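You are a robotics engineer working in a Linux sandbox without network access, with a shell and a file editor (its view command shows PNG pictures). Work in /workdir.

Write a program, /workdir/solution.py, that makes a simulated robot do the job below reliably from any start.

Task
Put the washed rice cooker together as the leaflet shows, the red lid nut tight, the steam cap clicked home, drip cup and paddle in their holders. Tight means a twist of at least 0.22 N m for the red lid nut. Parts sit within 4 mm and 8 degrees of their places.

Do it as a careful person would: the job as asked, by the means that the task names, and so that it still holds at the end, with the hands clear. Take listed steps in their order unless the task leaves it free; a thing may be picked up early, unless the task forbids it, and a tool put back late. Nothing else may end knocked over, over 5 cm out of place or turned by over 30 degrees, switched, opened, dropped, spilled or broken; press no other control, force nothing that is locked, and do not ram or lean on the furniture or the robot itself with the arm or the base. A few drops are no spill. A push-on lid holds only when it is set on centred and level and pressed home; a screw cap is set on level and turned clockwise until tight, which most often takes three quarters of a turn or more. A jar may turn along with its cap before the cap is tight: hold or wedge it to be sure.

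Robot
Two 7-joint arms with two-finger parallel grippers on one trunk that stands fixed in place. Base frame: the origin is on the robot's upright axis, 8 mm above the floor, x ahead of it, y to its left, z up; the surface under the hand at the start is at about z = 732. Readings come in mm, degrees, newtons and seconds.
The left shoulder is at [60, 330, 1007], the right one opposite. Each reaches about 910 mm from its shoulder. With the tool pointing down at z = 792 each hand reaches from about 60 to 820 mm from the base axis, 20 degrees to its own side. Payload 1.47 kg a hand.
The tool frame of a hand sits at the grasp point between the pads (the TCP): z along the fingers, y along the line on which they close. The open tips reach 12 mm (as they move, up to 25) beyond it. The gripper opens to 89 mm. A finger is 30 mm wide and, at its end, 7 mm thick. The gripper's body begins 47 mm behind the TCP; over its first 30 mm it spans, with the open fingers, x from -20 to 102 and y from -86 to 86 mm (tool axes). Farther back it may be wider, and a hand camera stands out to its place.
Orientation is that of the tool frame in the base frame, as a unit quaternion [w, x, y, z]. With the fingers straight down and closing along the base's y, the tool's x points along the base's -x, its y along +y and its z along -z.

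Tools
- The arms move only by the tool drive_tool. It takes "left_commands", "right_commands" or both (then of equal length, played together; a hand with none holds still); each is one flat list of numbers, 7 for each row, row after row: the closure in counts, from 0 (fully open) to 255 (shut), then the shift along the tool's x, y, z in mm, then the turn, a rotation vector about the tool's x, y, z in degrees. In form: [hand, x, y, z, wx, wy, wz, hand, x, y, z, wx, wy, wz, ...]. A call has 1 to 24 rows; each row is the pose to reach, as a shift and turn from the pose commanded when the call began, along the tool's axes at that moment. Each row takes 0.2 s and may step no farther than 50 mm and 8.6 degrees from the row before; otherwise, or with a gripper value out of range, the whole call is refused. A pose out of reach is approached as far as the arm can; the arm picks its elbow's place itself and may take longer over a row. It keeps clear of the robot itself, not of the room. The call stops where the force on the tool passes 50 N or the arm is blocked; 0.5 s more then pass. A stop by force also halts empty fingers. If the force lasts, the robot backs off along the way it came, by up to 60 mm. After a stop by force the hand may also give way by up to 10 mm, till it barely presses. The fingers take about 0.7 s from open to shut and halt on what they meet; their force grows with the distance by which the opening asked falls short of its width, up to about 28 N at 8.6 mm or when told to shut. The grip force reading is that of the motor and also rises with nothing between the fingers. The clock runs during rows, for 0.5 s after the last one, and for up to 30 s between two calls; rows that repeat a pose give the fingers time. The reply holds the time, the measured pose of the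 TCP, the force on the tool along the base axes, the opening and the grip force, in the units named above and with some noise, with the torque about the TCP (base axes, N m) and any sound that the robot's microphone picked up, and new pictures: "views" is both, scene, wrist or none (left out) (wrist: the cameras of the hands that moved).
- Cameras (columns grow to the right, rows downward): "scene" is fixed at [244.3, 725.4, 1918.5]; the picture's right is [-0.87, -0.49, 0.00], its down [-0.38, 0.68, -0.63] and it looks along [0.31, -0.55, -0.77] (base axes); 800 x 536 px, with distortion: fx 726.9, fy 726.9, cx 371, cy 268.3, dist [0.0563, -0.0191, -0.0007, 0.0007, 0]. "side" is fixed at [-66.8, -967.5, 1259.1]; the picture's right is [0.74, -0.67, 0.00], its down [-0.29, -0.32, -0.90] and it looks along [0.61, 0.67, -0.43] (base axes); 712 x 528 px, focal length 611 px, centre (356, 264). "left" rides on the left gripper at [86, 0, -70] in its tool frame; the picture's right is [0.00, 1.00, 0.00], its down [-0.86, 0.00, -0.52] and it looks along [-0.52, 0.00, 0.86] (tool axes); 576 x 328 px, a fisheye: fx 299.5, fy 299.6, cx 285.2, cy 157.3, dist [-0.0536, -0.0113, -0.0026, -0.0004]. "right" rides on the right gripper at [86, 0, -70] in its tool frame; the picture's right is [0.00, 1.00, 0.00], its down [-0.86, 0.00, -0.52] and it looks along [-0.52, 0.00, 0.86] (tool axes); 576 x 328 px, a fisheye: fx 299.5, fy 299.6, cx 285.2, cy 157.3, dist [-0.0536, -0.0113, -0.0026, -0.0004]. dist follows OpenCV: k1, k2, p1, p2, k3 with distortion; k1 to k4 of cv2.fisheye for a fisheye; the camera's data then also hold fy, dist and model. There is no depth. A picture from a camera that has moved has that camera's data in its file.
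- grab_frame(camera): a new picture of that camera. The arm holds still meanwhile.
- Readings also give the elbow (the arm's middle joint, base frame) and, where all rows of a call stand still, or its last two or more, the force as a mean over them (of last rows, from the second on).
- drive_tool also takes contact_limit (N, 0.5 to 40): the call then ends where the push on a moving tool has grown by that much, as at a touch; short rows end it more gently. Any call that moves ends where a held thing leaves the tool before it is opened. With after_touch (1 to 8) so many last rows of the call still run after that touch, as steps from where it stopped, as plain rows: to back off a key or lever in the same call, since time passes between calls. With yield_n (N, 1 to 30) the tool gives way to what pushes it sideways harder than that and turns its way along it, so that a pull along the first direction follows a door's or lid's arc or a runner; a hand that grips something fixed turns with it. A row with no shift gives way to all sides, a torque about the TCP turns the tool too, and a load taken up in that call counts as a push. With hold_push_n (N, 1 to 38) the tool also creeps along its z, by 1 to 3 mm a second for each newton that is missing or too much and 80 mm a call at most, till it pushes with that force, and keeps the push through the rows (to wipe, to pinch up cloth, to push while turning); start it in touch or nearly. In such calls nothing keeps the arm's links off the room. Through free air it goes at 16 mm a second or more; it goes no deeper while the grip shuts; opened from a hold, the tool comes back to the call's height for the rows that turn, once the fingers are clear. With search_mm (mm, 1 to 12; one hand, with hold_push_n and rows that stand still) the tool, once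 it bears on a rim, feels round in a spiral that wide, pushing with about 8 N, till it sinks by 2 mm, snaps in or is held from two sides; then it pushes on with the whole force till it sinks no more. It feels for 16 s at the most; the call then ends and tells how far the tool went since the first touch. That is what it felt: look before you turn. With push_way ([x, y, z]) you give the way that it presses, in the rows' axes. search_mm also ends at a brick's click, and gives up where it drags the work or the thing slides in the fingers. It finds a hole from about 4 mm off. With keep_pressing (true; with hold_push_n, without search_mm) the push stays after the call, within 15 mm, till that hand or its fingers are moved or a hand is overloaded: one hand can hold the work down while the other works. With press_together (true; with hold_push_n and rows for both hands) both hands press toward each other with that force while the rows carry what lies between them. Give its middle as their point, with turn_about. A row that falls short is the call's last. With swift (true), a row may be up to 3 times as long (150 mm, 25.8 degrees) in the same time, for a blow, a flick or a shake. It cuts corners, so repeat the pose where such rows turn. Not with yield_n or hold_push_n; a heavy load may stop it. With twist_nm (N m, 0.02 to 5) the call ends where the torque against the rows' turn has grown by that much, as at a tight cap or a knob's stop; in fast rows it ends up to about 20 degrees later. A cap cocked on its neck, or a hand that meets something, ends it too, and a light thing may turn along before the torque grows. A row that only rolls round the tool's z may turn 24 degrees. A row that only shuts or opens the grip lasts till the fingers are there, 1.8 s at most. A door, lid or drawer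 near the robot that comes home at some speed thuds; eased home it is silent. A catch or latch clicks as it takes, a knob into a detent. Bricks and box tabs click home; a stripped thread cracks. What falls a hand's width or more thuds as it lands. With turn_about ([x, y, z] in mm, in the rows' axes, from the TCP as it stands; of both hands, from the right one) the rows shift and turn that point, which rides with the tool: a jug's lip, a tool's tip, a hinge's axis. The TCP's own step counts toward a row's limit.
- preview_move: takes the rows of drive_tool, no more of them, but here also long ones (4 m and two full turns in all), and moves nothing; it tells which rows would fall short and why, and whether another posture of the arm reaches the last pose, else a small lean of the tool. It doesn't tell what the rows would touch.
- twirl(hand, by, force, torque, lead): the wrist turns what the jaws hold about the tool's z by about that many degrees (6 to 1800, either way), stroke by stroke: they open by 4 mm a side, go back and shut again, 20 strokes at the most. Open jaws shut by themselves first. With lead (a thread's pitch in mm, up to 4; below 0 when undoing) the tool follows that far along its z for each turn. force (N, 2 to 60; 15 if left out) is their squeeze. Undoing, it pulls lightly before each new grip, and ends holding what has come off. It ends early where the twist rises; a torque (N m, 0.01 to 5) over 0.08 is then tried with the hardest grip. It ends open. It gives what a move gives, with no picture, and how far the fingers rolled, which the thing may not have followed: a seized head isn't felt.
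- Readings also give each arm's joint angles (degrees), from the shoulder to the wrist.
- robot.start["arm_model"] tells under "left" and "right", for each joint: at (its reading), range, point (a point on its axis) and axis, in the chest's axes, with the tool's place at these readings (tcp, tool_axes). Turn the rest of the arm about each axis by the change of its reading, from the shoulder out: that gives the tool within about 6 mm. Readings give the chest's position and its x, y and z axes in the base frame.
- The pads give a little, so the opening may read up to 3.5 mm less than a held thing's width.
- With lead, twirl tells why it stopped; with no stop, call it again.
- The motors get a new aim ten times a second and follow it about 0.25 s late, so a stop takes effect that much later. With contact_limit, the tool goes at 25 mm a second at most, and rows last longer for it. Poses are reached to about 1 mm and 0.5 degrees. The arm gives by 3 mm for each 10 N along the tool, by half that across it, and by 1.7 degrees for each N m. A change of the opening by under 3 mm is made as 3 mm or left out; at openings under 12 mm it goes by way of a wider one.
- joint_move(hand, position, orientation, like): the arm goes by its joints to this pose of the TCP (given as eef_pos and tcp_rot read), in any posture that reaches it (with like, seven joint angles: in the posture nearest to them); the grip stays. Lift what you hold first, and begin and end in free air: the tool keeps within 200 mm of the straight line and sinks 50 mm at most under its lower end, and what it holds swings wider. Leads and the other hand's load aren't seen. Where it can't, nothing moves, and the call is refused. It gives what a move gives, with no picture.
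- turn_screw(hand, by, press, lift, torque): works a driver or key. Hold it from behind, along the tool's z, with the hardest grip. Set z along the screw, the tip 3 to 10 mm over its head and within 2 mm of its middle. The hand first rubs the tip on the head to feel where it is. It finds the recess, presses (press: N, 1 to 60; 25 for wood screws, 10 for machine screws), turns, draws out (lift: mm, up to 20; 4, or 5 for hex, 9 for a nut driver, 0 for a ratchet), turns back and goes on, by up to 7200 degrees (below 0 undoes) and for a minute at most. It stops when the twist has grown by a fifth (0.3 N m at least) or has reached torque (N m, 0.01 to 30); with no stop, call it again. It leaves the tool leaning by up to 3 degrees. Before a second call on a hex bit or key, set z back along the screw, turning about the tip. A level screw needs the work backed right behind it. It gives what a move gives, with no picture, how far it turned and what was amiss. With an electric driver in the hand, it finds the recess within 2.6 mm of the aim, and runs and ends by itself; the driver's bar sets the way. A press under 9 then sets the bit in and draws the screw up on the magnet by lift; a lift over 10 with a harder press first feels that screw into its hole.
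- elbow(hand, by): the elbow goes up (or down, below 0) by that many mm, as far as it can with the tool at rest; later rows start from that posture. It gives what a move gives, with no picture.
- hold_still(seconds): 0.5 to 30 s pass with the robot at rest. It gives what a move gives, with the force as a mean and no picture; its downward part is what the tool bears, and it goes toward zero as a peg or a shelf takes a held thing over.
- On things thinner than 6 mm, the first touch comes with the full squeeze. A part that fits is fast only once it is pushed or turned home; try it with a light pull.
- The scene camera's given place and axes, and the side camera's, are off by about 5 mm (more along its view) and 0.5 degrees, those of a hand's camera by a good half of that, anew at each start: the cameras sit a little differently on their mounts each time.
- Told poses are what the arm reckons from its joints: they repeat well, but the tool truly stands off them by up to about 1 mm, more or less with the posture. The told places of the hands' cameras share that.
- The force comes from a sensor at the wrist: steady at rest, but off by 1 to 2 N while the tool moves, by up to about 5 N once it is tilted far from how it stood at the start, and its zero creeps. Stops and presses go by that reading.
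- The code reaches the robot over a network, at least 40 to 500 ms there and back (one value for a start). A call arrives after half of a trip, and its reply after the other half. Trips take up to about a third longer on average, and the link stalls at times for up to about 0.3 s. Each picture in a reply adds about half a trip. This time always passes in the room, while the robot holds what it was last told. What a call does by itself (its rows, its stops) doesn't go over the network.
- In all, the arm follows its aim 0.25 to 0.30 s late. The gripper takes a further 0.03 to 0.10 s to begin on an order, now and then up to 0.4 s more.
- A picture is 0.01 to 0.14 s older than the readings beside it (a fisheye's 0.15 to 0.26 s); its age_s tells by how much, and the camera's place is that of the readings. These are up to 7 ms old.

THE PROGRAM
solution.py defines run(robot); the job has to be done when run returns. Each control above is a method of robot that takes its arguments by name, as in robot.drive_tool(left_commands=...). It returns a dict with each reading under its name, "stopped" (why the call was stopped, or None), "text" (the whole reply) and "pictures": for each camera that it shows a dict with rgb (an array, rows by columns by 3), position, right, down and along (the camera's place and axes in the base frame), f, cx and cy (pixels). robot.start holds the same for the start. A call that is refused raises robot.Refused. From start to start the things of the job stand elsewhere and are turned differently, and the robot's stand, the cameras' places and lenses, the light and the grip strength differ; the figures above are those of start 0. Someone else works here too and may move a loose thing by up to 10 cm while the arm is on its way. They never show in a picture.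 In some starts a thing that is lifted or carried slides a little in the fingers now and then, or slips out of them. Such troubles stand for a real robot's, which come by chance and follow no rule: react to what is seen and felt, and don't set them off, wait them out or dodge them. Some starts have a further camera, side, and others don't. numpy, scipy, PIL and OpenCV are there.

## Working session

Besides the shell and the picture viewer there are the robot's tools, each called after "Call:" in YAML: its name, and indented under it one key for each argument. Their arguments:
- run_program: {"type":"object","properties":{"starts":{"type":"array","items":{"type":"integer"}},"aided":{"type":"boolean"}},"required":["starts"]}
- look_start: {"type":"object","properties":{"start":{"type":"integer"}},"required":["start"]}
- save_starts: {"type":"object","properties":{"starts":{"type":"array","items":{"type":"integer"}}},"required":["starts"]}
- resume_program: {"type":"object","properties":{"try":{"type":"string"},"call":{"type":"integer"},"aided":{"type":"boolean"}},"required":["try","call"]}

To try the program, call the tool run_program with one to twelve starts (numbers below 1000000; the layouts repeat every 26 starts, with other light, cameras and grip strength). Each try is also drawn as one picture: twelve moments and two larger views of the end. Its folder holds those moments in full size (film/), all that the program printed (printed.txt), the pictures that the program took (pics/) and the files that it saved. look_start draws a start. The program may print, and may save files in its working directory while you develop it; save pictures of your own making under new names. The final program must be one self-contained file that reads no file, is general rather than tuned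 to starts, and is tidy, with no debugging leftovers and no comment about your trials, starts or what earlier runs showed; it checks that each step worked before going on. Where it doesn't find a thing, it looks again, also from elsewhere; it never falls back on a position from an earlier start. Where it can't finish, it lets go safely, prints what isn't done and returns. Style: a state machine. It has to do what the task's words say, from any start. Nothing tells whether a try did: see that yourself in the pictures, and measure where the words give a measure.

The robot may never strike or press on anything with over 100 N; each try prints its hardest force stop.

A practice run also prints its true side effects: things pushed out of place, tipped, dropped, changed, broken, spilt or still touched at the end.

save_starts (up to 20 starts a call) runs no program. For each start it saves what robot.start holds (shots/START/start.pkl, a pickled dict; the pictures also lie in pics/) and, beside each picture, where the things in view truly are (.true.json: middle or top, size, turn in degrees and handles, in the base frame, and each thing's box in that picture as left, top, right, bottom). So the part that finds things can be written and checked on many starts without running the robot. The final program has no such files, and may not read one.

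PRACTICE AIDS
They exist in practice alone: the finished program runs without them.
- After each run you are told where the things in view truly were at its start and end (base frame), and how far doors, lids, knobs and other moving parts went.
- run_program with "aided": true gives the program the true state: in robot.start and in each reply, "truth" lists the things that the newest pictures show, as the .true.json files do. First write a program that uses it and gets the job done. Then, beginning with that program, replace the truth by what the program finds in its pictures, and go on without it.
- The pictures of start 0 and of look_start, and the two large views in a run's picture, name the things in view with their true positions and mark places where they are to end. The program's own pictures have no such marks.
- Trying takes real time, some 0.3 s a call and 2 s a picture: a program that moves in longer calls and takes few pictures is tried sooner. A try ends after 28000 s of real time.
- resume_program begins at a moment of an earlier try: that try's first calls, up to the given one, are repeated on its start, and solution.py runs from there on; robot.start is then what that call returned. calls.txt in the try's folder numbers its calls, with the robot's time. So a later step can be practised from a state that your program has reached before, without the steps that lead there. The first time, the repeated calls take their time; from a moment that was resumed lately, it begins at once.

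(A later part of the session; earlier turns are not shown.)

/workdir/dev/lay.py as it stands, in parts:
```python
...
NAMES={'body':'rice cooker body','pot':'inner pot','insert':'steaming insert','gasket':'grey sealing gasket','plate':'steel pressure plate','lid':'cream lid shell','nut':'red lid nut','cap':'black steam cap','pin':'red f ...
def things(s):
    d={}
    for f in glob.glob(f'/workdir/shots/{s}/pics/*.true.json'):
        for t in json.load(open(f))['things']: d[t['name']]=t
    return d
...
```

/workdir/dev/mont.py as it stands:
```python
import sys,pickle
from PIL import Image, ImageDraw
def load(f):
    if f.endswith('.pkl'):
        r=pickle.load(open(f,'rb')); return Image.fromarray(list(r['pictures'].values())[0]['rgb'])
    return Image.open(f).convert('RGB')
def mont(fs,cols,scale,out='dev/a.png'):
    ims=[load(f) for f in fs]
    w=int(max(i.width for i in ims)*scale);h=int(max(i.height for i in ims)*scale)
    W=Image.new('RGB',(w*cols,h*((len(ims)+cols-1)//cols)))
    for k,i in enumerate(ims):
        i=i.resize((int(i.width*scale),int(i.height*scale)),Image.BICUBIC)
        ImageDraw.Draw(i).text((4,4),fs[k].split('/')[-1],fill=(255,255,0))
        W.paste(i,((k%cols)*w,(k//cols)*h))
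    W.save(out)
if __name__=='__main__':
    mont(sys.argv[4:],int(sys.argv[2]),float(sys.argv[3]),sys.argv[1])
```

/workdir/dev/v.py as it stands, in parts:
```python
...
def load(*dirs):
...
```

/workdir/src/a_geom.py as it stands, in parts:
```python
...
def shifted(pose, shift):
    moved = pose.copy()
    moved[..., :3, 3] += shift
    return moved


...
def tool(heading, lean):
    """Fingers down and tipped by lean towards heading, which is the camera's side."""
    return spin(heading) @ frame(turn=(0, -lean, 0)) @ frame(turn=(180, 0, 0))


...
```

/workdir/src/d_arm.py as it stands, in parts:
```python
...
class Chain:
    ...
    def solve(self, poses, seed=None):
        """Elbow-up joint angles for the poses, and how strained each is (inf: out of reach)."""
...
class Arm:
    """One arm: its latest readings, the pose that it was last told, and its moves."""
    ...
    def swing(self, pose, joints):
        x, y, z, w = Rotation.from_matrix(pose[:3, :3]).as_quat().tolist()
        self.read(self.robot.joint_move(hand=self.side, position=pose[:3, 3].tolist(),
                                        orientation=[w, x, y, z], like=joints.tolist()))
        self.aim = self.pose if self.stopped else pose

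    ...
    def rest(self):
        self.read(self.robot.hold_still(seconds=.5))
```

View /workdir/start0/pics/000_scene.png

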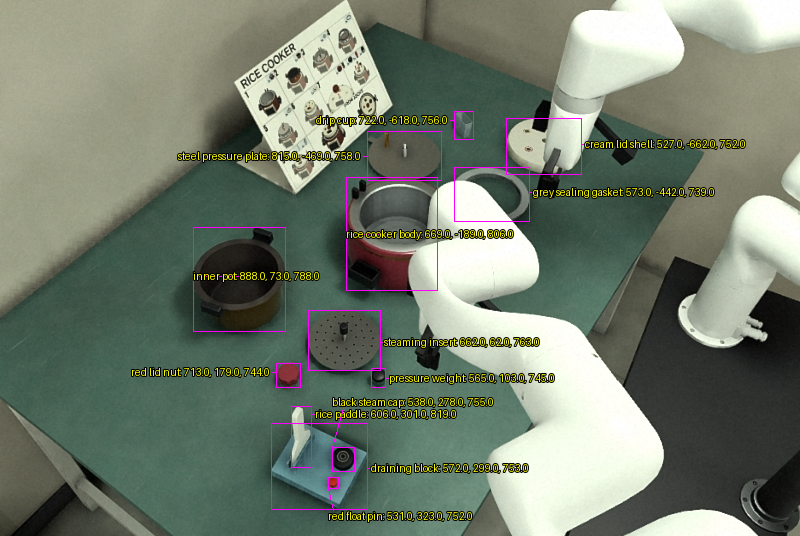

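View /workdir/start0/pics/000_left.png

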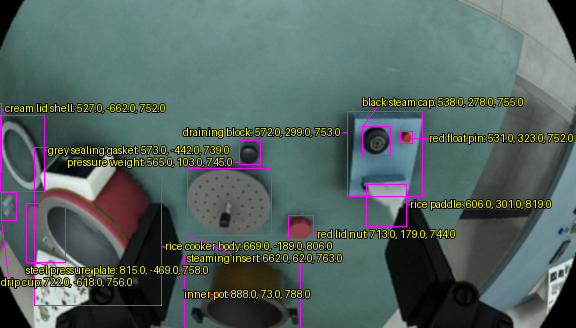

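View /workdir/start0/pics/000_right.png

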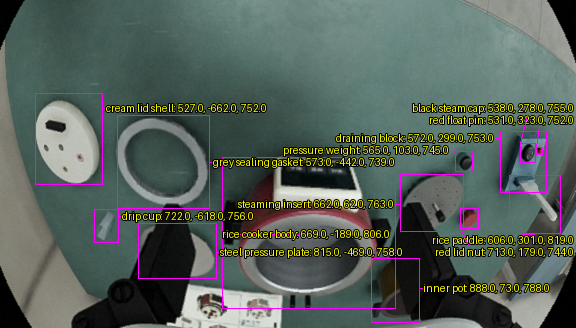

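```bash
cd /workdir && df -h . | tail -1; free -g | head -2; grep -l MOVED runs/*/printed.txt; grep -B3 -A3 MOVED runs/*/printed.txt | cut -c1-220 | head -30; python - <<'E'
import pickle,glob,numpy as np
P=[pickle.load(open(f,'rb')) for f in glob.glob('shots/*/start.pkl')]
for k in('left_eef_pos','right_eef_pos','left_tcp_rot','right_tcp_rot','left_width'):
    a=np.array([p[k] for p in P]); print(k,a.min(0),a.max(0))
import json
for t in json.load(open('shots/0/pics/000_scene.true.json'))['things']: print(t)
E
cat > dev/s1.py <<'E'
import pickle
def run(robot):
    arms={k:Arm(robot,k) for k in('left','right')}; out=[]
    def go(a,pose):
        q,c=a.chain.solve([pose]); a.swing(pose,q[0])
    for side,k,ys in(('left',1,(130,400)),('right',-1,(-110,-350,-590))):
        a=arms[side]
        out.append(dict(side=side,hand=a.pose,width=a.width,pictures={side:robot.start['pictures'][side]},truth=robot.start['truth']))
        for y in ys:
            go(a,shifted(tool(0,27),(625,y,1080))); a.rest(); r=dict(robot.grab_frame(camera=side)); r.update(side=side,hand=a.pose,width=a.width); out.append(r)
        if side=='left': go(a,shifted(tool(20*k,20),(400,460*k,1080)))
    for i,r in enumerate(out): pickle.dump(r,open('%02d_survey.pkl'%i,'wb'))
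E
cat src/a_geom.py src/b_kit.py src/d_arm.py dev/s1.py > solution.py
```

```text
/dev/vda        252G  3.4G   78G   5% /
               total        used        free      shared  buff/cache   available
Mem:               3           0           3           0           0           3
left_eef_pos [ 340.5   78.3 1021.6] [ 464.9  348.  1134.7]
right_eef_pos [ 356.4 -272.1 1028.8] [ 464.9  -84.  1136.9]
left_tcp_rot [ 0.    -0.002  1.    -0.002] [0.002 0.002 1.    0.001]
right_tcp_rot [-0.001 -0.001  1.    -0.001] [0.001 0.002 1.    0.001]
left_width 88.7 89.0
{'name': 'rice cooker body', 'centre': [669.0, -189.0, 806.0], 'size': [281.0, 231.0, 149.0], 'yaw': -95.0, 'tilt': 0, 'foot_top_z': [732.0, 881.0], 'box': [346, 177, 437, 290]}
{'name': 'inner pot', 'centre': [888.0, 73.0, 788.0], 'size': [212.0, 176.0, 112.0], 'yaw': -84.0, 'tilt': 0, 'foot_top_z': [732.0, 844.0], 'box': [193, 227, 285, 331]}
{'name': 'steaming insert', 'centre': [662.0, 62.0, 763.0], 'size': [138.0, 136.0, 62.0], 'yaw': -95.0, 'tilt': 0, 'foot_top_z': [732.0, 794.0], 'box': [308, 310, 380, 370]}
{'name': 'grey sealing gasket', 'centre': [573.0, -442.0, 739.0], 'size': [176.0, 176.0, 14.0], 'yaw': -100.0, 'tilt': 0, 'foot_top_z': [732.0, 746.0], 'box': [454, 167, 529, 221]}
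{'name': 'steel pressure plate', 'centre': [815.0, -469.0, 758.0], 'size': [174.0, 193.0, 53.0], 'yaw': -97.0, 'tilt': 0, 'foot_top_z': [732.0, 785.0], 'box': [367, 131, 441, 180]}
{'name': 'cream lid shell', 'centre': [527.0, -662.0, 752.0], 'size': [176.0, 176.0, 40.0], 'yaw': -103.0, 'tilt': 0, 'foot_top_z': [732.0, 772.0], 'box': [506, 118, 581, 174]}
{'name': 'pressure weight', 'centre': [565.0, 103.0, 745.0], 'size': [26.0, 26.0, 26.0], 'yaw': -94.0, 'tilt': 0, 'foot_top_z': [732.0, 758.0], 'box': [371, 368, 385, 387]}
{'name': 'red float pin', 'centre': [531.0, 323.0, 752.0], 'size': [14.0, 14.0, 30.0], 'yaw': -87.0, 'tilt': 0, 'foot_top_z': [737.0, 767.0], 'box': [328, 477, 338, 488]}
{'name': 'drip cup', 'centre': [722.0, -618.0, 756.0], 'size': [22.0, 50.0, 48.0], 'yaw': -125.0, 'tilt': 0, 'foot_top_z': [732.0, 780.0], 'box': [454, 111, 473, 139]}
{'name': 'rice paddle', 'centre': [606.0, 301.0, 819.0], 'size': [56.0, 10.0, 165.0], 'yaw': -87.0, 'tilt': 1, 'foot_top_z': [737.0, 902.0], 'box': [291, 406, 311, 467]}
{'name': 'red lid nut', 'centre': [713.0, 179.0, 744.0], 'size': [41.0, 41.0, 24.0], 'yaw': -81.0, 'tilt': 0, 'foot_top_z': [732.0, 756.0], 'box': [276, 363, 300, 387]}
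{'name': 'black steam cap', 'centre': [538.0, 278.0, 755.0], 'size': [38.0, 37.0, 26.0], 'yaw': -87.0, 'tilt': 0, 'foot_top_z': [742.0, 767.0], 'box': [332, 447, 354, 471]}
{'name': 'draining block', 'centre': [572.0, 299.0, 753.0], 'size': [100.0, 130.0, 42.0], 'yaw': -87.0, 'tilt': 0, 'foot_top_z': [732.0, 774.0], 'box': [271, 423, 367, 509]}
```

Call:
run_program:
  starts: [14,27]
  aided: true

```text
start 14: the program ran to its end; ended at 26 s after 16 calls; force stops 0; side effects: none; picture: runs/014_start14/film.png
truly, at the start (base frame, mm): rice cooker body middle [662.0, -36.0, 820.0], turned -81.0 degrees; inner pot middle [907.0, 183.0, 802.0], turned -58.0 degrees; steaming insert middle [606.0, 210.0, 777.0], turned -82.0 degrees; grey sealing gasket middle [674.0, -295.0, 753.0], turned -84.0 degrees; steel pressure plate middle [898.0, -284.0, 772.0], turned -86.0 degrees; cream lid shell middle [677.0, -503.0, 766.0], turned -79.0 degrees; pressure weight middle [690.0, 324.0, 759.0], turned -98.0 degrees; red float pin middle [589.0, 468.0, 766.0], turned -102.0 degrees; drip cup middle [924.0, -428.0, 770.0], turned -45.0 degrees; rice paddle middle [656.0, 428.0, 833.0], turned -102.0 degrees; red lid nut middle [443.0, 175.0, 757.0], turned -49.0 degrees; black steam cap middle [585.0, 423.0, 768.0], turned -102.0 degrees; draining block middle [624.0, 435.0, 767.0], turned -102.0 degrees
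truly, at the end (base frame, mm): rice cooker body middle [662.0, -36.0, 820.0], turned -81.0 degrees; inner pot middle [907.0, 183.0, 802.0], turned -58.0 degrees; steaming insert middle [606.0, 210.0, 777.0], turned -82.0 degrees; grey sealing gasket middle [674.0, -295.0, 753.0], turned -84.0 degrees; steel pressure plate middle [898.0, -284.0, 772.0], turned -86.0 degrees; cream lid shell middle [677.0, -503.0, 766.0], turned -79.0 degrees; pressure weight middle [690.0, 324.0, 759.0], turned -98.0 degrees; red float pin middle [589.0, 468.0, 766.0], turned -102.0 degrees; drip cup middle [924.0, -428.0, 770.0], turned -45.0 degrees; rice paddle middle [656.0, 428.0, 833.0], turned -102.0 degrees; red lid nut middle [443.0, 175.0, 757.0], turned -49.0 degrees; black steam cap middle [585.0, 423.0, 768.0], turned -102.0 degrees; draining block middle [624.0, 435.0, 767.0], turned -102.0 degrees

start 27: the program ran to its end; ended at 22 s after 16 calls; force stops 0; side effects: none; picture: runs/014_start27/film.png
truly, at the start (base frame, mm): rice cooker body middle [704.0, -98.0, 819.0], turned -90.0 degrees; inner pot middle [872.0, 208.0, 800.0], turned -98.0 degrees; steaming insert middle [675.0, 148.0, 775.0], turned -88.0 degrees; grey sealing gasket middle [632.0, -349.0, 751.0], turned -92.0 degrees; steel pressure plate middle [870.0, -357.0, 771.0], turned -90.0 degrees; cream lid shell middle [637.0, -572.0, 764.0], turned -102.0 degrees; pressure weight middle [565.0, 157.0, 758.0], turned -84.0 degrees; red float pin middle [629.0, 435.0, 764.0], turned -108.0 degrees; drip cup middle [826.0, -521.0, 768.0], turned -91.0 degrees; rice paddle middle [691.0, 388.0, 832.0], turned -108.0 degrees; red lid nut middle [484.0, 207.0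, 756.0], turned -52.0 degrees; black steam cap middle [620.0, 391.0, 767.0], turned -108.0 degrees; draining block middle [660.0, 399.0, 765.0], turned -108.0 degrees
truly, at the end (base frame, mm): rice cooker body middle [704.0, -98.0, 819.0], turned -90.0 degrees; inner pot middle [872.0, 208.0, 800.0], turned -98.0 degrees; steaming insert middle [675.0, 148.0, 775.0], turned -88.0 degrees; grey sealing gasket middle [632.0, -349.0, 751.0], turned -92.0 degrees; steel pressure plate middle [870.0, -357.0, 771.0], turned -90.0 degrees; cream lid shell middle [637.0, -572.0, 764.0], turned -102.0 degrees; pressure weight middle [565.0, 157.0, 758.0], turned -84.0 degrees; red float pin middle [629.0, 435.0, 764.0], turned -108.0 degrees; drip cup middle [826.0, -521.0, 768.0], turned -91.0 degrees; rice paddle middle [691.0, 388.0, 832.0], turned -108.0 degrees; red lid nut middle [484.0, 207.0, 756.0], turned -52.0 degrees; black steam cap middle [620.0, 391.0, 767.0], turned -108.0 degrees; draining block middle [660.0, 399.0, 765.0], turned -108.0 degrees
```

```bash
cd /workdir && python dev/mont.py dev/a.png 3 1.0 runs/014_start14/0[1245]*.pkl runs/014_start14/06*.pkl runs/014_start27/0[1256]*.pkl
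```

```text
(no output)
```

View /workdir/dev/a.png

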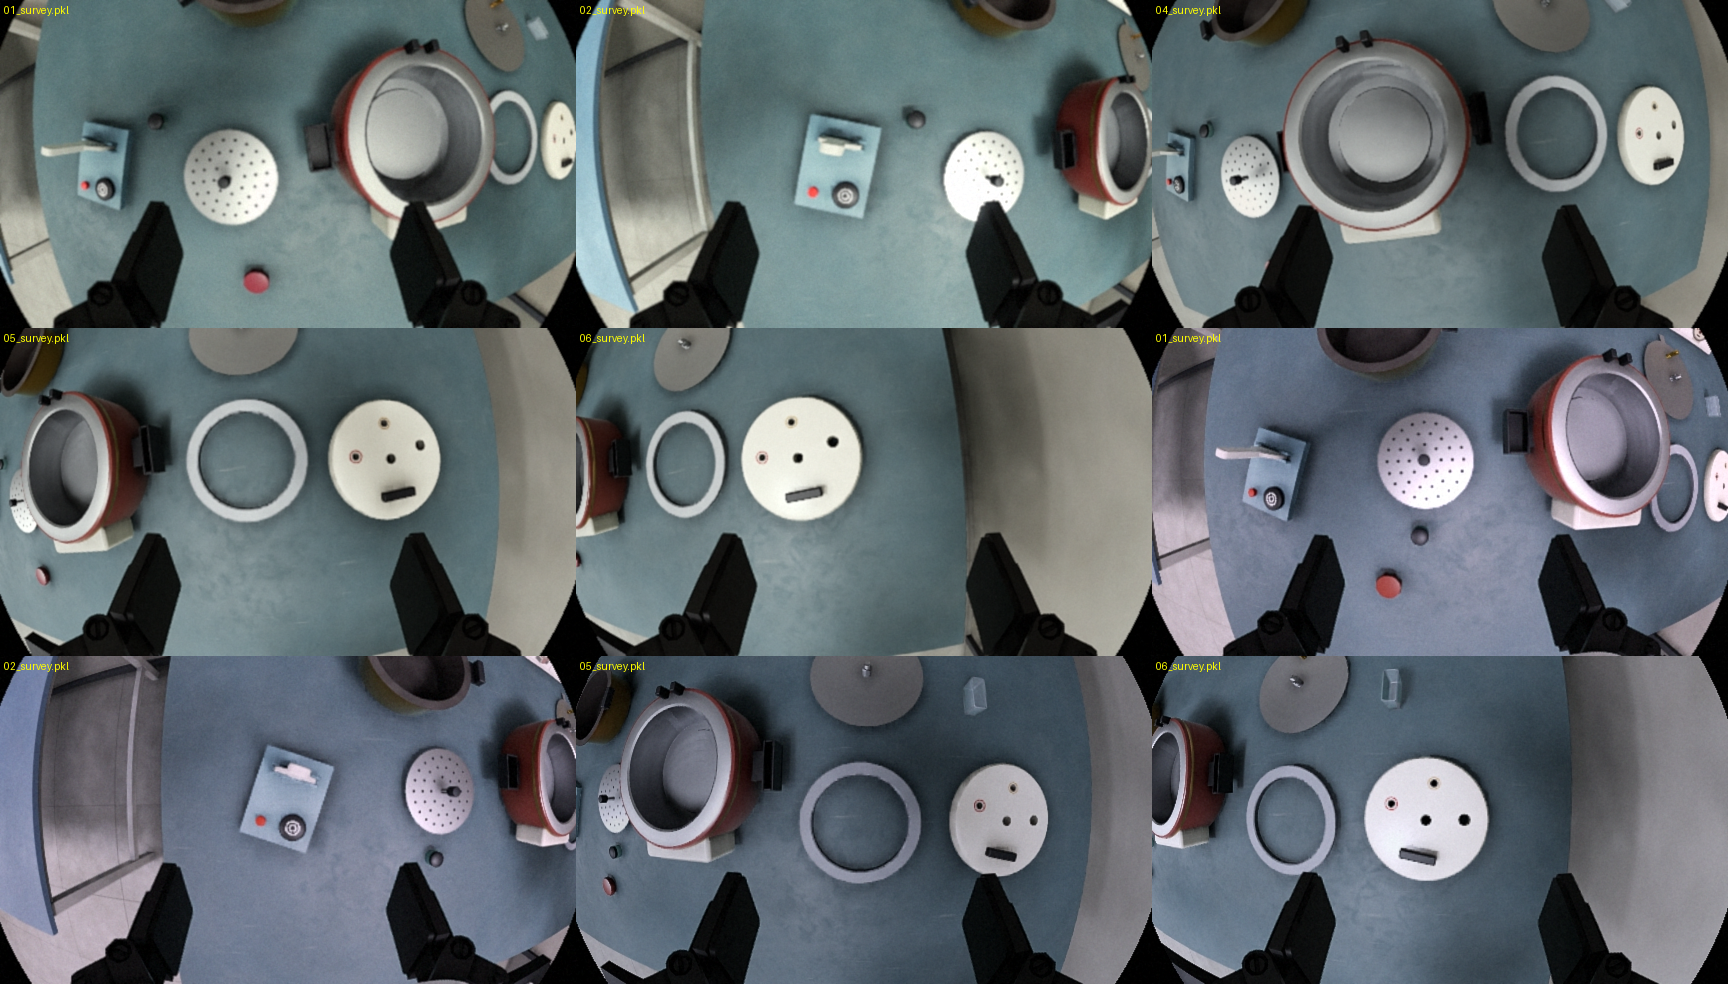

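Call:
save_starts:
  starts: [100,101,102,103,104,105,106,107,108,109,110,111,112,113,114,115,116,117,118,119]

```text
shots/100: start.pkl, pics/000_scene.true.json, pics/000_right.true.json, pics/000_left.true.json, pics/000_side.true.json
shots/101: start.pkl, pics/000_scene.true.json, pics/000_right.true.json, pics/000_left.true.json, pics/000_side.true.json
shots/102: start.pkl, pics/000_scene.true.json, pics/000_right.true.json, pics/000_left.true.json, pics/000_side.true.json
shots/103: start.pkl, pics/000_scene.true.json, pics/000_right.true.json, pics/000_left.true.json, pics/000_side.true.json
shots/104: start.pkl, pics/000_scene.true.json, pics/000_right.true.json, pics/000_left.true.json, pics/000_side.true.json
shots/105: start.pkl, pics/000_scene.true.json, pics/000_right.true.json, pics/000_left.true.json, pics/000_side.true.json
shots/106: start.pkl, pics/000_scene.true.json, pics/000_right.true.json, pics/000_left.true.json, pics/000_side.true.json
shots/107: start.pkl, pics/000_scene.true.json, pics/000_right.true.json, pics/000_left.true.json, pics/000_side.true.json
shots/108: start.pkl, pics/000_scene.true.json, pics/000_right.true.json, pics/000_left.true.json, pics/000_side.true.json
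shots/109: start.pkl, pics/000_scene.true.json, pics/000_right.true.json, pics/000_left.true.json, pics/000_side.true.json
shots/110: start.pkl, pics/000_scene.true.json, pics/000_right.true.json, pics/000_left.true.json, pics/000_side.true.json
shots/111: start.pkl, pics/000_scene.true.json, pics/000_right.true.json, pics/000_left.true.json, pics/000_side.true.json
shots/112: start.pkl, pics/000_scene.true.json, pics/000_right.true.json, pics/000_left.true.json, pics/000_side.true.json
shots/113: start.pkl, pics/000_scene.true.json, pics/000_right.true.json, pics/000_left.true.json, pics/000_side.true.json
shots/114: start.pkl, pics/000_scene.true.json, pics/000_right.true.json, pics/000_left.true.json, pics/000_side.true.json
shots/115: start.pkl, pics/000_scene.true.json, pics/000_right.true.json, pics/000_left.true.json, pics/000_side.true.json
shots/116: start.pkl, pics/000_scene.true.json, pics/000_right.true.json, pics/000_left.true.json, pics/000_side.true.json
shots/117: start.pkl, pics/000_scene.true.json, pics/000_right.true.json, pics/000_left.true.json, pics/000_side.true.json
shots/118: start.pkl, pics/000_scene.true.json, pics/000_right.true.json, pics/000_left.true.json, pics/000_side.true.json
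shots/119: start.pkl, pics/000_scene.true.json, pics/000_right.true.json, pics/000_left.true.json, pics/000_side.true.json
```

```bash
cd /workdir && cat > dev/s1.py <<'E'
import pickle
def run(robot):
    arms={k:Arm(robot,k) for k in('left','right')}; out=[]
    def go(a,pose):
        q,c=a.chain.solve([pose]); a.swing(pose,q[0])
    for side,k,ys in(('left',1,((140,45),(140,20),(400,20),(400,45))),('right',-1,((-180,45),(-180,20),(-480,20),(-480,45)))):
        a=arms[side]
        for y,lean in ys:
            go(a,shifted(tool(0,lean),(500+4*lean,y,1080))); a.rest(); r=dict(robot.grab_frame(camera=side)); r.update(side=side,hand=a.pose,width=a.width); out.append(r)
        if side=='left': go(a,shifted(tool(20*k,20),(400,460*k,1080)))
    for i,r in enumerate(out): pickle.dump(r,open('%02d_survey.pkl'%i,'wb'))
E
cat src/a_geom.py src/b_kit.py src/d_arm.py dev/s1.py > solution.py; python - <<'E'
import sys; sys.path.insert(0,'dev')
from lay import *
import glob
S=sorted(int(x.split('/')[1]) for x in glob.glob('shots/*'))
for n,k in NAMES.items():
    print(n,{tuple(things(s)[k]['size']) for s in S if k in things(s)},{things(s)[k]['tilt'] for s in S if k in things(s)})
E
```

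```text
body {(281.0, 231.0, 149.0)} {0}
pot {(212.0, 176.0, 112.0)} {0}
insert {(138.0, 136.0, 62.0)} {0}
gasket {(176.0, 176.0, 14.0)} {0}
plate {(174.0, 193.0, 53.0)} {0}
lid {(176.0, 176.0, 40.0)} {0}
nut {(41.0, 41.0, 24.0)} {0}
cap {(38.0, 37.0, 26.0)} {0}
pin {(14.0, 14.0, 30.0)} {0}
weight {(26.0, 26.0, 26.0)} {0}
paddle {(56.0, 10.0, 165.0)} {1}
cup {(22.0, 50.0, 48.0)} {0}
block {(100.0, 130.0, 42.0)} {0}
```

Call:
run_program:
  starts: [100,101,102,103,104,106,108,110,114,116,118,119]
  aided: true

```text
start 100: the program ran to its end; ended at 38 s after 25 calls; force stops 0; side effects: none; picture: runs/016_start100/film.png
truly, at the start (base frame, mm): rice cooker body middle [664.0, -145.0, 823.0], turned -94.0 degrees; inner pot middle [865.0, 158.0, 804.0], turned -104.0 degrees; steaming insert middle [657.0, 91.0, 779.0], turned -98.0 degrees; grey sealing gasket middle [573.0, -397.0, 755.0], turned -95.0 degrees; steel pressure plate middle [842.0, -428.0, 775.0], turned -94.0 degrees; cream lid shell middle [571.0, -631.0, 768.0], turned -118.0 degrees; pressure weight middle [667.0, 220.0, 761.0], turned -69.0 degrees; red float pin middle [626.0, 384.0, 768.0], turned -111.0 degrees; drip cup middle [795.0, -585.0, 772.0], turned -99.0 degrees; rice paddle middle [686.0, 334.0, 836.0], turned -111.0 degrees; red lid nut middle [533.0, 208.0, 760.0], turned -87.0 degrees; black steam cap middle [615.0, 340.0, 771.0], turned -111.0 degrees
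truly, at the end (base frame, mm): rice cooker body middle [664.0, -145.0, 823.0], turned -94.0 degrees; inner pot middle [865.0, 158.0, 804.0], turned -104.0 degrees; steaming insert middle [657.0, 91.0, 779.0], turned -98.0 degrees; grey sealing gasket middle [573.0, -397.0, 755.0], turned -95.0 degrees; steel pressure plate middle [842.0, -428.0, 775.0], turned -94.0 degrees; cream lid shell middle [571.0, -631.0, 768.0], turned -118.0 degrees; pressure weight middle [667.0, 220.0, 761.0], turned -69.0 degrees; red float pin middle [626.0, 384.0, 768.0], turned -111.0 degrees; drip cup middle [795.0, -585.0, 772.0], turned -99.0 degrees; rice paddle middle [686.0, 334.0, 836.0], turned -111.0 degrees; red lid nut middle [533.0, 208.0, 760.0], turned -87.0 degrees; black steam cap middle [615.0, 340.0, 771.0], turned -111.0 degrees; draining block middle [655.0, 346.0, 769.0], turned -111.0 degrees

start 101: the program ran to its end; ended at 30 s after 25 calls; force stops 0; side effects: none; picture: runs/016_start101/film.png
truly, at the start (base frame, mm): rice cooker body middle [679.0, -32.0, 818.0], turned -85.0 degrees; inner pot middle [917.0, 228.0, 800.0], turned -57.0 degrees; steaming insert middle [524.0, 192.0, 775.0], turned -96.0 degrees; grey sealing gasket middle [581.0, -308.0, 751.0], turned -91.0 degrees; steel pressure plate middle [887.0, -272.0, 770.0], turned -85.0 degrees; cream lid shell middle [706.0, -535.0, 764.0], turned -95.0 degrees; pressure weight middle [665.0, 384.0, 757.0], turned -76.0 degrees; red float pin middle [479.0, 455.0, 764.0], turned -87.0 degrees; drip cup middle [845.0, -442.0, 768.0], turned -63.0 degrees; rice paddle middle [554.0, 434.0, 831.0], turned -87.0 degrees; red lid nut middle [657.0, 278.0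, 756.0], turned -69.0 degrees; black steam cap middle [486.0, 411.0, 766.0], turned -87.0 degrees; draining block middle [520.0, 432.0, 765.0], turned -87.0 degrees
truly, at the end (base frame, mm): rice cooker body middle [679.0, -32.0, 818.0], turned -85.0 degrees; inner pot middle [917.0, 228.0, 800.0], turned -57.0 degrees; steaming insert middle [524.0, 192.0, 775.0], turned -96.0 degrees; grey sealing gasket middle [581.0, -308.0, 751.0], turned -91.0 degrees; steel pressure plate middle [887.0, -272.0, 770.0], turned -85.0 degrees; cream lid shell middle [706.0, -535.0, 764.0], turned -95.0 degrees; pressure weight middle [665.0, 384.0, 757.0], turned -76.0 degrees; red float pin middle [479.0, 455.0, 764.0], turned -87.0 degrees; drip cup middle [845.0, -442.0, 768.0], turned -63.0 degrees; rice paddle middle [554.0, 434.0, 831.0], turned -87.0 degrees; red lid nut middle [657.0, 278.0, 756.0], turned -69.0 degrees; black steam cap middle [486.0, 411.0, 766.0], turned -87.0 degrees; draining block middle [520.0, 432.0, 765.0], turned -87.0 degrees

start 102: the program ran to its end; ended at 30 s after 25 calls; force stops 0; side effects: none; picture: runs/016_start102/film.png
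truly, at the start (base frame, mm): rice cooker body middle [709.0, -108.0, 819.0], turned -89.0 degrees; inner pot middle [824.0, 177.0, 800.0], turned -107.0 degrees; steaming insert middle [604.0, 144.0, 775.0], turned -86.0 degrees; grey sealing gasket middle [581.0, -387.0, 751.0], turned -75.0 degrees; steel pressure plate middle [825.0, -363.0, 771.0], turned -90.0 degrees; cream lid shell middle [683.0, -609.0, 764.0], turned -88.0 degrees; pressure weight middle [641.0, 269.0, 758.0], turned -76.0 degrees; red float pin middle [509.0, 387.0, 764.0], turned -95.0 degrees; drip cup middle [891.0, -491.0, 768.0], turned -98.0 degrees; rice paddle middle [580.0, 355.0, 832.0], turned -95.0 degrees; red lid nut middle [461.0, 217.0, 756.0], turned -93.0 degrees; black steam cap middle [510.0, 342.0, 767.0], turned -95.0 degrees; draining block middle [547.0, 358.0, 765.0], turned -95.0 degrees
truly, at the end (base frame, mm): rice cooker body middle [709.0, -108.0, 819.0], turned -89.0 degrees; inner pot middle [824.0, 177.0, 800.0], turned -107.0 degrees; steaming insert middle [604.0, 144.0, 775.0], turned -86.0 degrees; grey sealing gasket middle [581.0, -387.0, 751.0], turned -75.0 degrees; steel pressure plate middle [825.0, -363.0, 771.0], turned -90.0 degrees; cream lid shell middle [683.0, -609.0, 764.0], turned -88.0 degrees; pressure weight middle [641.0, 269.0, 758.0], turned -76.0 degrees; red float pin middle [509.0, 387.0, 764.0], turned -95.0 degrees; drip cup middle [891.0, -491.0, 768.0], turned -98.0 degrees; rice paddle middle [580.0, 355.0, 832.0], turned -95.0 degrees; red lid nut middle [461.0, 217.0, 756.0], turned -93.0 degrees; black steam cap middle [510.0, 342.0, 767.0], turned -95.0 degrees; draining block middle [547.0, 358.0, 765.0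], turned -95.0 degrees

start 103: the program ran to its end; ended at 29 s after 25 calls; force stops 0; side effects: none; picture: runs/016_start103/film.png
truly, at the start (base frame, mm): rice cooker body middle [674.0, -115.0, 814.0], turned -92.0 degrees; inner pot middle [842.0, 174.0, 796.0], turned -103.0 degrees; steaming insert middle [600.0, 123.0, 771.0], turned -98.0 degrees; grey sealing gasket middle [583.0, -389.0, 747.0], turned -93.0 degrees; steel pressure plate middle [829.0, -369.0, 766.0], turned -94.0 degrees; cream lid shell middle [659.0, -624.0, 760.0], turned -73.0 degrees; pressure weight middle [655.0, 230.0, 753.0], turned -91.0 degrees; red float pin middle [597.0, 413.0, 760.0], turned -107.0 degrees; drip cup middle [864.0, -547.0, 764.0], turned -100.0 degrees; rice paddle middle [660.0, 367.0, 827.0], turned -107.0 degrees; red lid nut middle [509.0, 271.0, 752.0], turned -77.0 degrees; black steam cap middle [589.0, 368.0, 763.0], turned -107.0 degrees; draining block middle [628.0, 377.0, 761.0], turned -107.0 degrees
truly, at the end (base frame, mm): rice cooker body middle [674.0, -115.0, 814.0], turned -92.0 degrees; inner pot middle [842.0, 174.0, 796.0], turned -103.0 degrees; steaming insert middle [600.0, 123.0, 771.0], turned -98.0 degrees; grey sealing gasket middle [583.0, -389.0, 747.0], turned -93.0 degrees; steel pressure plate middle [829.0, -369.0, 766.0], turned -94.0 degrees; cream lid shell middle [659.0, -624.0, 760.0], turned -73.0 degrees; pressure weight middle [655.0, 230.0, 753.0], turned -91.0 degrees; red float pin middle [597.0, 413.0, 760.0], turned -107.0 degrees; drip cup middle [864.0, -547.0, 764.0], turned -100.0 degrees; rice paddle middle [660.0, 367.0, 827.0], turned -107.0 degrees; red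 lid nut middle [509.0, 271.0, 752.0], turned -77.0 degrees; black steam cap middle [589.0, 368.0, 763.0], turned -107.0 degrees; draining block middle [628.0, 377.0, 761.0], turned -107.0 degrees

start 104: the program ran to its end; ended at 36 s after 25 calls; force stops 0; side effects: none; picture: runs/016_start104/film.png
truly, at the start (base frame, mm): rice cooker body middle [669.0, -189.0, 806.0], turned -95.0 degrees; inner pot middle [888.0, 73.0, 788.0], turned -84.0 degrees; steaming insert middle [662.0, 62.0, 763.0], turned -95.0 degrees; grey sealing gasket middle [573.0, -442.0, 739.0], turned -100.0 degrees; steel pressure plate middle [815.0, -469.0, 758.0], turned -97.0 degrees; cream lid shell middle [527.0, -662.0, 752.0], turned -103.0 degrees; pressure weight middle [565.0, 103.0, 745.0], turned -94.0 degrees; red float pin middle [531.0, 323.0, 752.0], turned -87.0 degrees; drip cup middle [722.0, -618.0, 756.0], turned -125.0 degrees; rice paddle middle [606.0, 301.0, 819.0], turned -87.0 degrees; red lid nut middle [713.0, 179.0, 744.0], turned -81.0 degrees; black steam cap middle [538.0, 278.0, 755.0], turned -87.0 degrees; draining block middle [572.0, 299.0, 753.0], turned -87.0 degrees
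truly, at the end (base frame, mm): rice cooker body middle [669.0, -189.0, 806.0], turned -95.0 degrees; inner pot middle [888.0, 73.0, 788.0], turned -84.0 degrees; steaming insert middle [662.0, 62.0, 763.0], turned -95.0 degrees; grey sealing gasket middle [573.0, -442.0, 739.0], turned -100.0 degrees; steel pressure plate middle [815.0, -469.0, 758.0], turned -97.0 degrees; cream lid shell middle [527.0, -662.0, 752.0], turned -103.0 degrees; pressure weight middle [565.0, 103.0, 745.0], turned -94.0 degrees; red float pin middle [531.0, 323.0, 752.0], turned -87.0 degrees; drip cup middle [722.0, -618.0, 756.0], turned -125.0 degrees; rice paddle middle [606.0, 301.0, 819.0], turned -87.0 degrees; red lid nut middle [713.0, 179.0, 744.0], turned -81.0 degrees; black steam cap middle [538.0, 278.0, 755.0], turned -87.0 degrees; draining block middle [572.0, 299.0, 753.0], turned -87.0 degrees; leaflet middle [1032.0, -440.0, 856.0], turned -96.0 degrees

start 106: the program ran to its end; ended at 33 s after 25 calls; force stops 0; side effects: none; picture: runs/016_start106/film.png
truly, at the start (base frame, mm): rice cooker body middle [662.0, -161.0, 810.0], turned -97.0 degrees; inner pot middle [917.0, 109.0, 791.0], turned -78.0 degrees; steaming insert middle [692.0, 68.0, 766.0], turned -97.0 degrees; grey sealing gasket middle [506.0, -419.0, 742.0], turned -106.0 degrees; steel pressure plate middle [810.0, -452.0, 762.0], turned -97.0 degrees; cream lid shell middle [584.0, -659.0, 755.0], turned -93.0 degrees; pressure weight middle [755.0, 161.0, 748.0], turned -107.0 degrees; red float pin middle [622.0, 324.0, 755.0], turned -78.0 degrees; drip cup middle [768.0, -633.0, 759.0], turned -79.0 degrees; rice paddle middle [699.0, 315.0, 823.0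], turned -78.0 degrees; red lid nut middle [555.0, 138.0, 747.0], turned -66.0 degrees; black steam cap middle [636.0, 281.0, 758.0], turned -78.0 degrees; draining block middle [666.0, 308.0, 756.0], turned -78.0 degrees
truly, at the end (base frame, mm): rice cooker body middle [662.0, -161.0, 810.0], turned -97.0 degrees; inner pot middle [917.0, 109.0, 791.0], turned -78.0 degrees; steaming insert middle [692.0, 68.0, 766.0], turned -97.0 degrees; grey sealing gasket middle [506.0, -419.0, 742.0], turned -106.0 degrees; steel pressure plate middle [810.0, -452.0, 762.0], turned -97.0 degrees; cream lid shell middle [584.0, -659.0, 755.0], turned -93.0 degrees; pressure weight middle [755.0, 161.0, 748.0], turned -107.0 degrees; red float pin middle [622.0, 324.0, 755.0], turned -78.0 degrees; drip cup middle [768.0, -633.0, 759.0], turned -79.0 degrees; rice paddle middle [699.0, 315.0, 823.0], turned -78.0 degrees; red lid nut middle [555.0, 138.0, 747.0], turned -66.0 degrees; black steam cap middle [636.0, 281.0, 758.0], turned -78.0 degrees; leaflet middle [1048.0, -433.0, 876.0], turned -96.0 degrees

start 108: the program ran to its end; ended at 33 s after 25 calls; force stops 0; side effects: none; picture: runs/016_start108/film.png
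truly, at the start (base frame, mm): rice cooker body middle [669.0, -234.0, 822.0], turned -102.0 degrees; inner pot middle [872.0, 48.0, 803.0], turned -102.0 degrees; steaming insert middle [557.0, 38.0, 778.0], turned -105.0 degrees; grey sealing gasket middle [515.0, -482.0, 754.0], turned -94.0 degrees; steel pressure plate middle [766.0, -507.0, 774.0], turned -100.0 degrees; cream lid shell middle [558.0, -703.0, 767.0], turned -104.0 degrees; pressure weight middle [691.0, 68.0, 760.0], turned -85.0 degrees; red float pin middle [623.0, 279.0, 767.0], turned -108.0 degrees; drip cup middle [700.0, -688.0, 771.0], turned -78.0 degrees; rice paddle middle [686.0, 233.0, 835.0], turned -108.0 degrees; red lid nut middle [529.0, 174.0, 759.0], turned -109.0 degrees; black steam cap middle [614.0, 235.0, 770.0], turned -108.0 degrees
truly, at the end (base frame, mm): rice cooker body middle [669.0, -234.0, 822.0], turned -102.0 degrees; inner pot middle [872.0, 48.0, 803.0], turned -102.0 degrees; steaming insert middle [557.0, 38.0, 778.0], turned -105.0 degrees; grey sealing gasket middle [515.0, -482.0, 754.0], turned -94.0 degrees; steel pressure plate middle [766.0, -507.0, 774.0], turned -100.0 degrees; cream lid shell middle [558.0, -703.0, 767.0], turned -104.0 degrees; pressure weight middle [691.0, 68.0, 760.0], turned -85.0 degrees; red float pin middle [623.0, 279.0, 767.0], turned -108.0 degrees; drip cup middle [700.0, -688.0, 771.0], turned -78.0 degrees; rice paddle middle [686.0, 233.0, 835.0], turned -108.0 degrees; red lid nut middle [529.0, 174.0, 759.0], turned -109.0 degrees; black steam cap middle [614.0, 235.0, 770.0], turned -108.0 degrees; leaflet middle [1045.0, -425.0, 879.0], turned -101.0 degrees

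start 110: the program ran to its end; ended at 32 s after 25 calls; force stops 0; side effects: none; picture: runs/016_start110/film.png
truly, at the start (base frame, mm): rice cooker body middle [644.0, -76.0, 816.0], turned -88.0 degrees; inner pot middle [896.0, 100.0, 797.0], turned -71.0 degrees; steaming insert middle [556.0, 166.0, 772.0], turned -90.0 degrees; grey sealing gasket middle [601.0, -341.0, 748.0], turned -94.0 degrees; steel pressure plate middle [833.0, -326.0, 768.0], turned -88.0 degrees; cream lid shell middle [595.0, -563.0, 761.0], turned -73.0 degrees; pressure weight middle [655.0, 305.0, 754.0], turned -81.0 degrees; red float pin middle [599.0, 424.0, 761.0], turned -67.0 degrees; drip cup middle [825.0, -501.0, 765.0], turned -74.0 degrees; rice paddle middle [676.0, 429.0, 829.0], turned -67.0 degrees; red lid nut middle [457.0, 278.0, 753.0], turned -93.0 degrees; black steam cap middle [621.0, 384.0, 764.0], turned -67.0 degrees
truly, at the end (base frame, mm): rice cooker body middle [644.0, -76.0, 816.0], turned -88.0 degrees; inner pot middle [896.0, 100.0, 797.0], turned -71.0 degrees; steaming insert middle [556.0, 166.0, 772.0], turned -90.0 degrees; grey sealing gasket middle [601.0, -341.0, 748.0], turned -94.0 degrees; steel pressure plate middle [833.0, -326.0, 768.0], turned -88.0 degrees; cream lid shell middle [595.0, -563.0, 761.0], turned -73.0 degrees; pressure weight middle [655.0, 305.0, 754.0], turned -81.0 degrees; red float pin middle [599.0, 424.0, 761.0], turned -67.0 degrees; drip cup middle [825.0, -501.0, 765.0], turned -74.0 degrees; rice paddle middle [676.0, 429.0, 829.0], turned -67.0 degrees; red lid nut middle [457.0, 278.0, 753.0], turned -93.0 degrees; black steam cap middle [621.0, 384.0, 764.0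], turned -67.0 degrees; draining block middle [645.0, 416.0, 762.0], turned -67.0 degrees

start 114: the program ran to its end; ended at 32 s after 25 calls; force stops 0; side effects: none; picture: runs/016_start114/film.png
truly, at the start (base frame, mm): rice cooker body middle [685.0, -122.0, 823.0], turned -92.0 degrees; inner pot middle [865.0, 193.0, 804.0], turned -104.0 degrees; steaming insert middle [559.0, 131.0, 779.0], turned -98.0 degrees; grey sealing gasket middle [643.0, -377.0, 755.0], turned -89.0 degrees; steel pressure plate middle [864.0, -371.0, 775.0], turned -90.0 degrees; cream lid shell middle [630.0, -623.0, 768.0], turned -119.0 degrees; pressure weight middle [648.0, 250.0, 762.0], turned -63.0 degrees; red float pin middle [562.0, 362.0, 768.0], turned -85.0 degrees; drip cup middle [870.0, -505.0, 772.0], turned -96.0 degrees; rice paddle middle [637.0, 344.0, 836.0], turned -85.0 degrees; red lid nut middle [584.0, 246.0, 760.0], turned -90.0 degrees; black steam cap middle [571.0, 318.0, 771.0], turned -85.0 degrees; draining block middle [604.0, 341.0, 769.0], turned -85.0 degrees
truly, at the end (base frame, mm): rice cooker body middle [685.0, -122.0, 823.0], turned -92.0 degrees; inner pot middle [865.0, 193.0, 804.0], turned -104.0 degrees; steaming insert middle [559.0, 131.0, 779.0], turned -98.0 degrees; grey sealing gasket middle [643.0, -377.0, 755.0], turned -89.0 degrees; steel pressure plate middle [864.0, -371.0, 775.0], turned -90.0 degrees; cream lid shell middle [630.0, -623.0, 768.0], turned -119.0 degrees; pressure weight middle [648.0, 250.0, 762.0], turned -63.0 degrees; red float pin middle [562.0, 362.0, 768.0], turned -85.0 degrees; drip cup middle [870.0, -505.0, 772.0], turned -96.0 degrees; rice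 paddle middle [637.0, 344.0, 836.0], turned -85.0 degrees; red lid nut middle [584.0, 246.0, 760.0], turned -90.0 degrees; black steam cap middle [571.0, 318.0, 771.0], turned -85.0 degrees; draining block middle [604.0, 341.0, 769.0], turned -85.0 degrees

start 116: the program ran to its end; ended at 39 s after 25 calls; force stops 0; side effects: none; picture: runs/016_start116/film.png
truly, at the start (base frame, mm): rice cooker body middle [669.0, -167.0, 819.0], turned -90.0 degrees; inner pot middle [856.0, 116.0, 801.0], turned -95.0 degrees; steaming insert middle [630.0, 66.0, 776.0], turned -85.0 degrees; grey sealing gasket middle [589.0, -412.0, 752.0], turned -90.0 degrees; steel pressure plate middle [798.0, -426.0, 771.0], turned -89.0 degrees; cream lid shell middle [660.0, -626.0, 765.0], turned -89.0 degrees; pressure weight middle [489.0, 117.0, 758.0], turned -98.0 degrees; red float pin middle [488.0, 338.0, 765.0], turned -80.0 degrees; drip cup middle [795.0, -605.0, 769.0], turned -115.0 degrees; rice paddle middle [564.0, 326.0, 832.0], turned -80.0 degrees; red lid nut middle [630.0, 210.0, 756.0], turned -76.0 degrees; black steam cap middle [501.0, 295.0, 767.0], turned -80.0 degrees; draining block middle [531.0, 321.0, 766.0], turned -80.0 degrees
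truly, at the end (base frame, mm): rice cooker body middle [669.0, -167.0, 819.0], turned -90.0 degrees; inner pot middle [856.0, 116.0, 801.0], turned -95.0 degrees; steaming insert middle [630.0, 66.0, 776.0], turned -85.0 degrees; grey sealing gasket middle [589.0, -412.0, 752.0], turned -90.0 degrees; steel pressure plate middle [798.0, -426.0, 771.0], turned -89.0 degrees; cream lid shell middle [660.0, -626.0, 765.0], turned -89.0 degrees; pressure weight middle [489.0, 117.0, 758.0], turned -98.0 degrees; red float pin middle [488.0, 338.0, 765.0], turned -80.0 degrees; drip cup middle [795.0, -605.0, 769.0], turned -115.0 degrees; rice paddle middle [564.0, 326.0, 832.0], turned -80.0 degrees; red lid nut middle [630.0, 210.0, 756.0], turned -76.0 degrees; black steam cap middle [501.0, 295.0, 767.0], turned -80.0 degrees; draining block middle [531.0, 321.0, 766.0], turned -80.0 degrees; leaflet middle [1012.0, -410.0, 871.0], turned -91.0 degrees

start 118: the program ran to its end; ended at 33 s after 25 calls; force stops 0; side effects: none; picture: runs/016_start118/film.png
truly, at the start (base frame, mm): rice cooker body middle [662.0, -36.0, 820.0], turned -81.0 degrees; inner pot middle [907.0, 183.0, 802.0], turned -58.0 degrees; steaming insert middle [606.0, 211.0, 777.0], turned -82.0 degrees; grey sealing gasket middle [674.0, -295.0, 753.0], turned -84.0 degrees; steel pressure plate middle [898.0, -283.0, 772.0], turned -86.0 degrees; cream lid shell middle [677.0, -503.0, 766.0], turned -79.0 degrees; pressure weight middle [690.0, 324.0, 759.0], turned -98.0 degrees; red float pin middle [589.0, 468.0, 766.0], turned -102.0 degrees; drip cup middle [924.0, -428.0, 770.0], turned -45.0 degrees; rice paddle middle [656.0, 428.0, 833.0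], turned -102.0 degrees; red lid nut middle [443.0, 175.0, 757.0], turned -49.0 degrees; black steam cap middle [585.0, 423.0, 768.0], turned -102.0 degrees
truly, at the end (base frame, mm): rice cooker body middle [662.0, -36.0, 820.0], turned -81.0 degrees; inner pot middle [907.0, 183.0, 802.0], turned -58.0 degrees; steaming insert middle [606.0, 211.0, 777.0], turned -82.0 degrees; grey sealing gasket middle [674.0, -295.0, 753.0], turned -84.0 degrees; steel pressure plate middle [898.0, -283.0, 772.0], turned -86.0 degrees; cream lid shell middle [677.0, -503.0, 766.0], turned -79.0 degrees; pressure weight middle [690.0, 324.0, 759.0], turned -98.0 degrees; red float pin middle [589.0, 468.0, 766.0], turned -102.0 degrees; drip cup middle [924.0, -428.0, 770.0], turned -45.0 degrees; rice paddle middle [656.0, 428.0, 833.0], turned -102.0 degrees; red lid nut middle [443.0, 175.0, 757.0], turned -49.0 degrees; black steam cap middle [585.0, 423.0, 768.0], turned -102.0 degrees; draining block middle [624.0, 435.0, 767.0], turned -102.0 degrees

start 119: the program ran to its end; ended at 35 s after 25 calls; force stops 0; side effects: none; picture: runs/016_start119/film.png
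truly, at the start (base frame, mm): rice cooker body middle [641.0, 22.0, 808.0], turned -82.0 degrees; inner pot middle [924.0, 248.0, 789.0], turned -76.0 degrees; steaming insert middle [661.0, 261.0, 764.0], turned -83.0 degrees; grey sealing gasket middle [651.0, -249.0, 740.0], turned -68.0 degrees; steel pressure plate middle [887.0, -204.0, 760.0], turned -77.0 degrees; cream lid shell middle [707.0, -472.0, 753.0], turned -84.0 degrees; pressure weight middle [593.0, 389.0, 746.0], turned -93.0 degrees; red float pin middle [554.0, 494.0, 753.0], turned -61.0 degrees; drip cup middle [934.0, -373.0, 757.0], turned -59.0 degrees; rice paddle middle [631.0, 507.0, 821.0], turned -61.0 degrees; red lid nut middle [535.0, 310.0, 745.0], turned -98.0 degrees; black steam cap middle [580.0, 457.0, 756.0], turned -61.0 degrees; draining block middle [601.0, 491.0, 754.0], turned -61.0 degrees
truly, at the end (base frame, mm): rice cooker body middle [641.0, 22.0, 808.0], turned -82.0 degrees; inner pot middle [924.0, 248.0, 789.0], turned -76.0 degrees; steaming insert middle [661.0, 261.0, 764.0], turned -83.0 degrees; grey sealing gasket middle [651.0, -249.0, 740.0], turned -68.0 degrees; steel pressure plate middle [887.0, -204.0, 760.0], turned -77.0 degrees; cream lid shell middle [707.0, -472.0, 753.0], turned -84.0 degrees; pressure weight middle [593.0, 389.0, 746.0], turned -93.0 degrees; red float pin middle [554.0, 494.0, 753.0], turned -61.0 degrees; drip cup middle [934.0, -373.0, 757.0], turned -59.0 degrees; rice paddle middle [631.0, 507.0, 821.0], turned -61.0 degrees; red lid nut middle [535.0, 310.0, 745.0], turned -98.0 degrees; black steam cap middle [580.0, 457.0, 756.0], turned -61.0 degrees; draining block middle [601.0, 491.0, 754.0], turned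 -61.0 degrees
```

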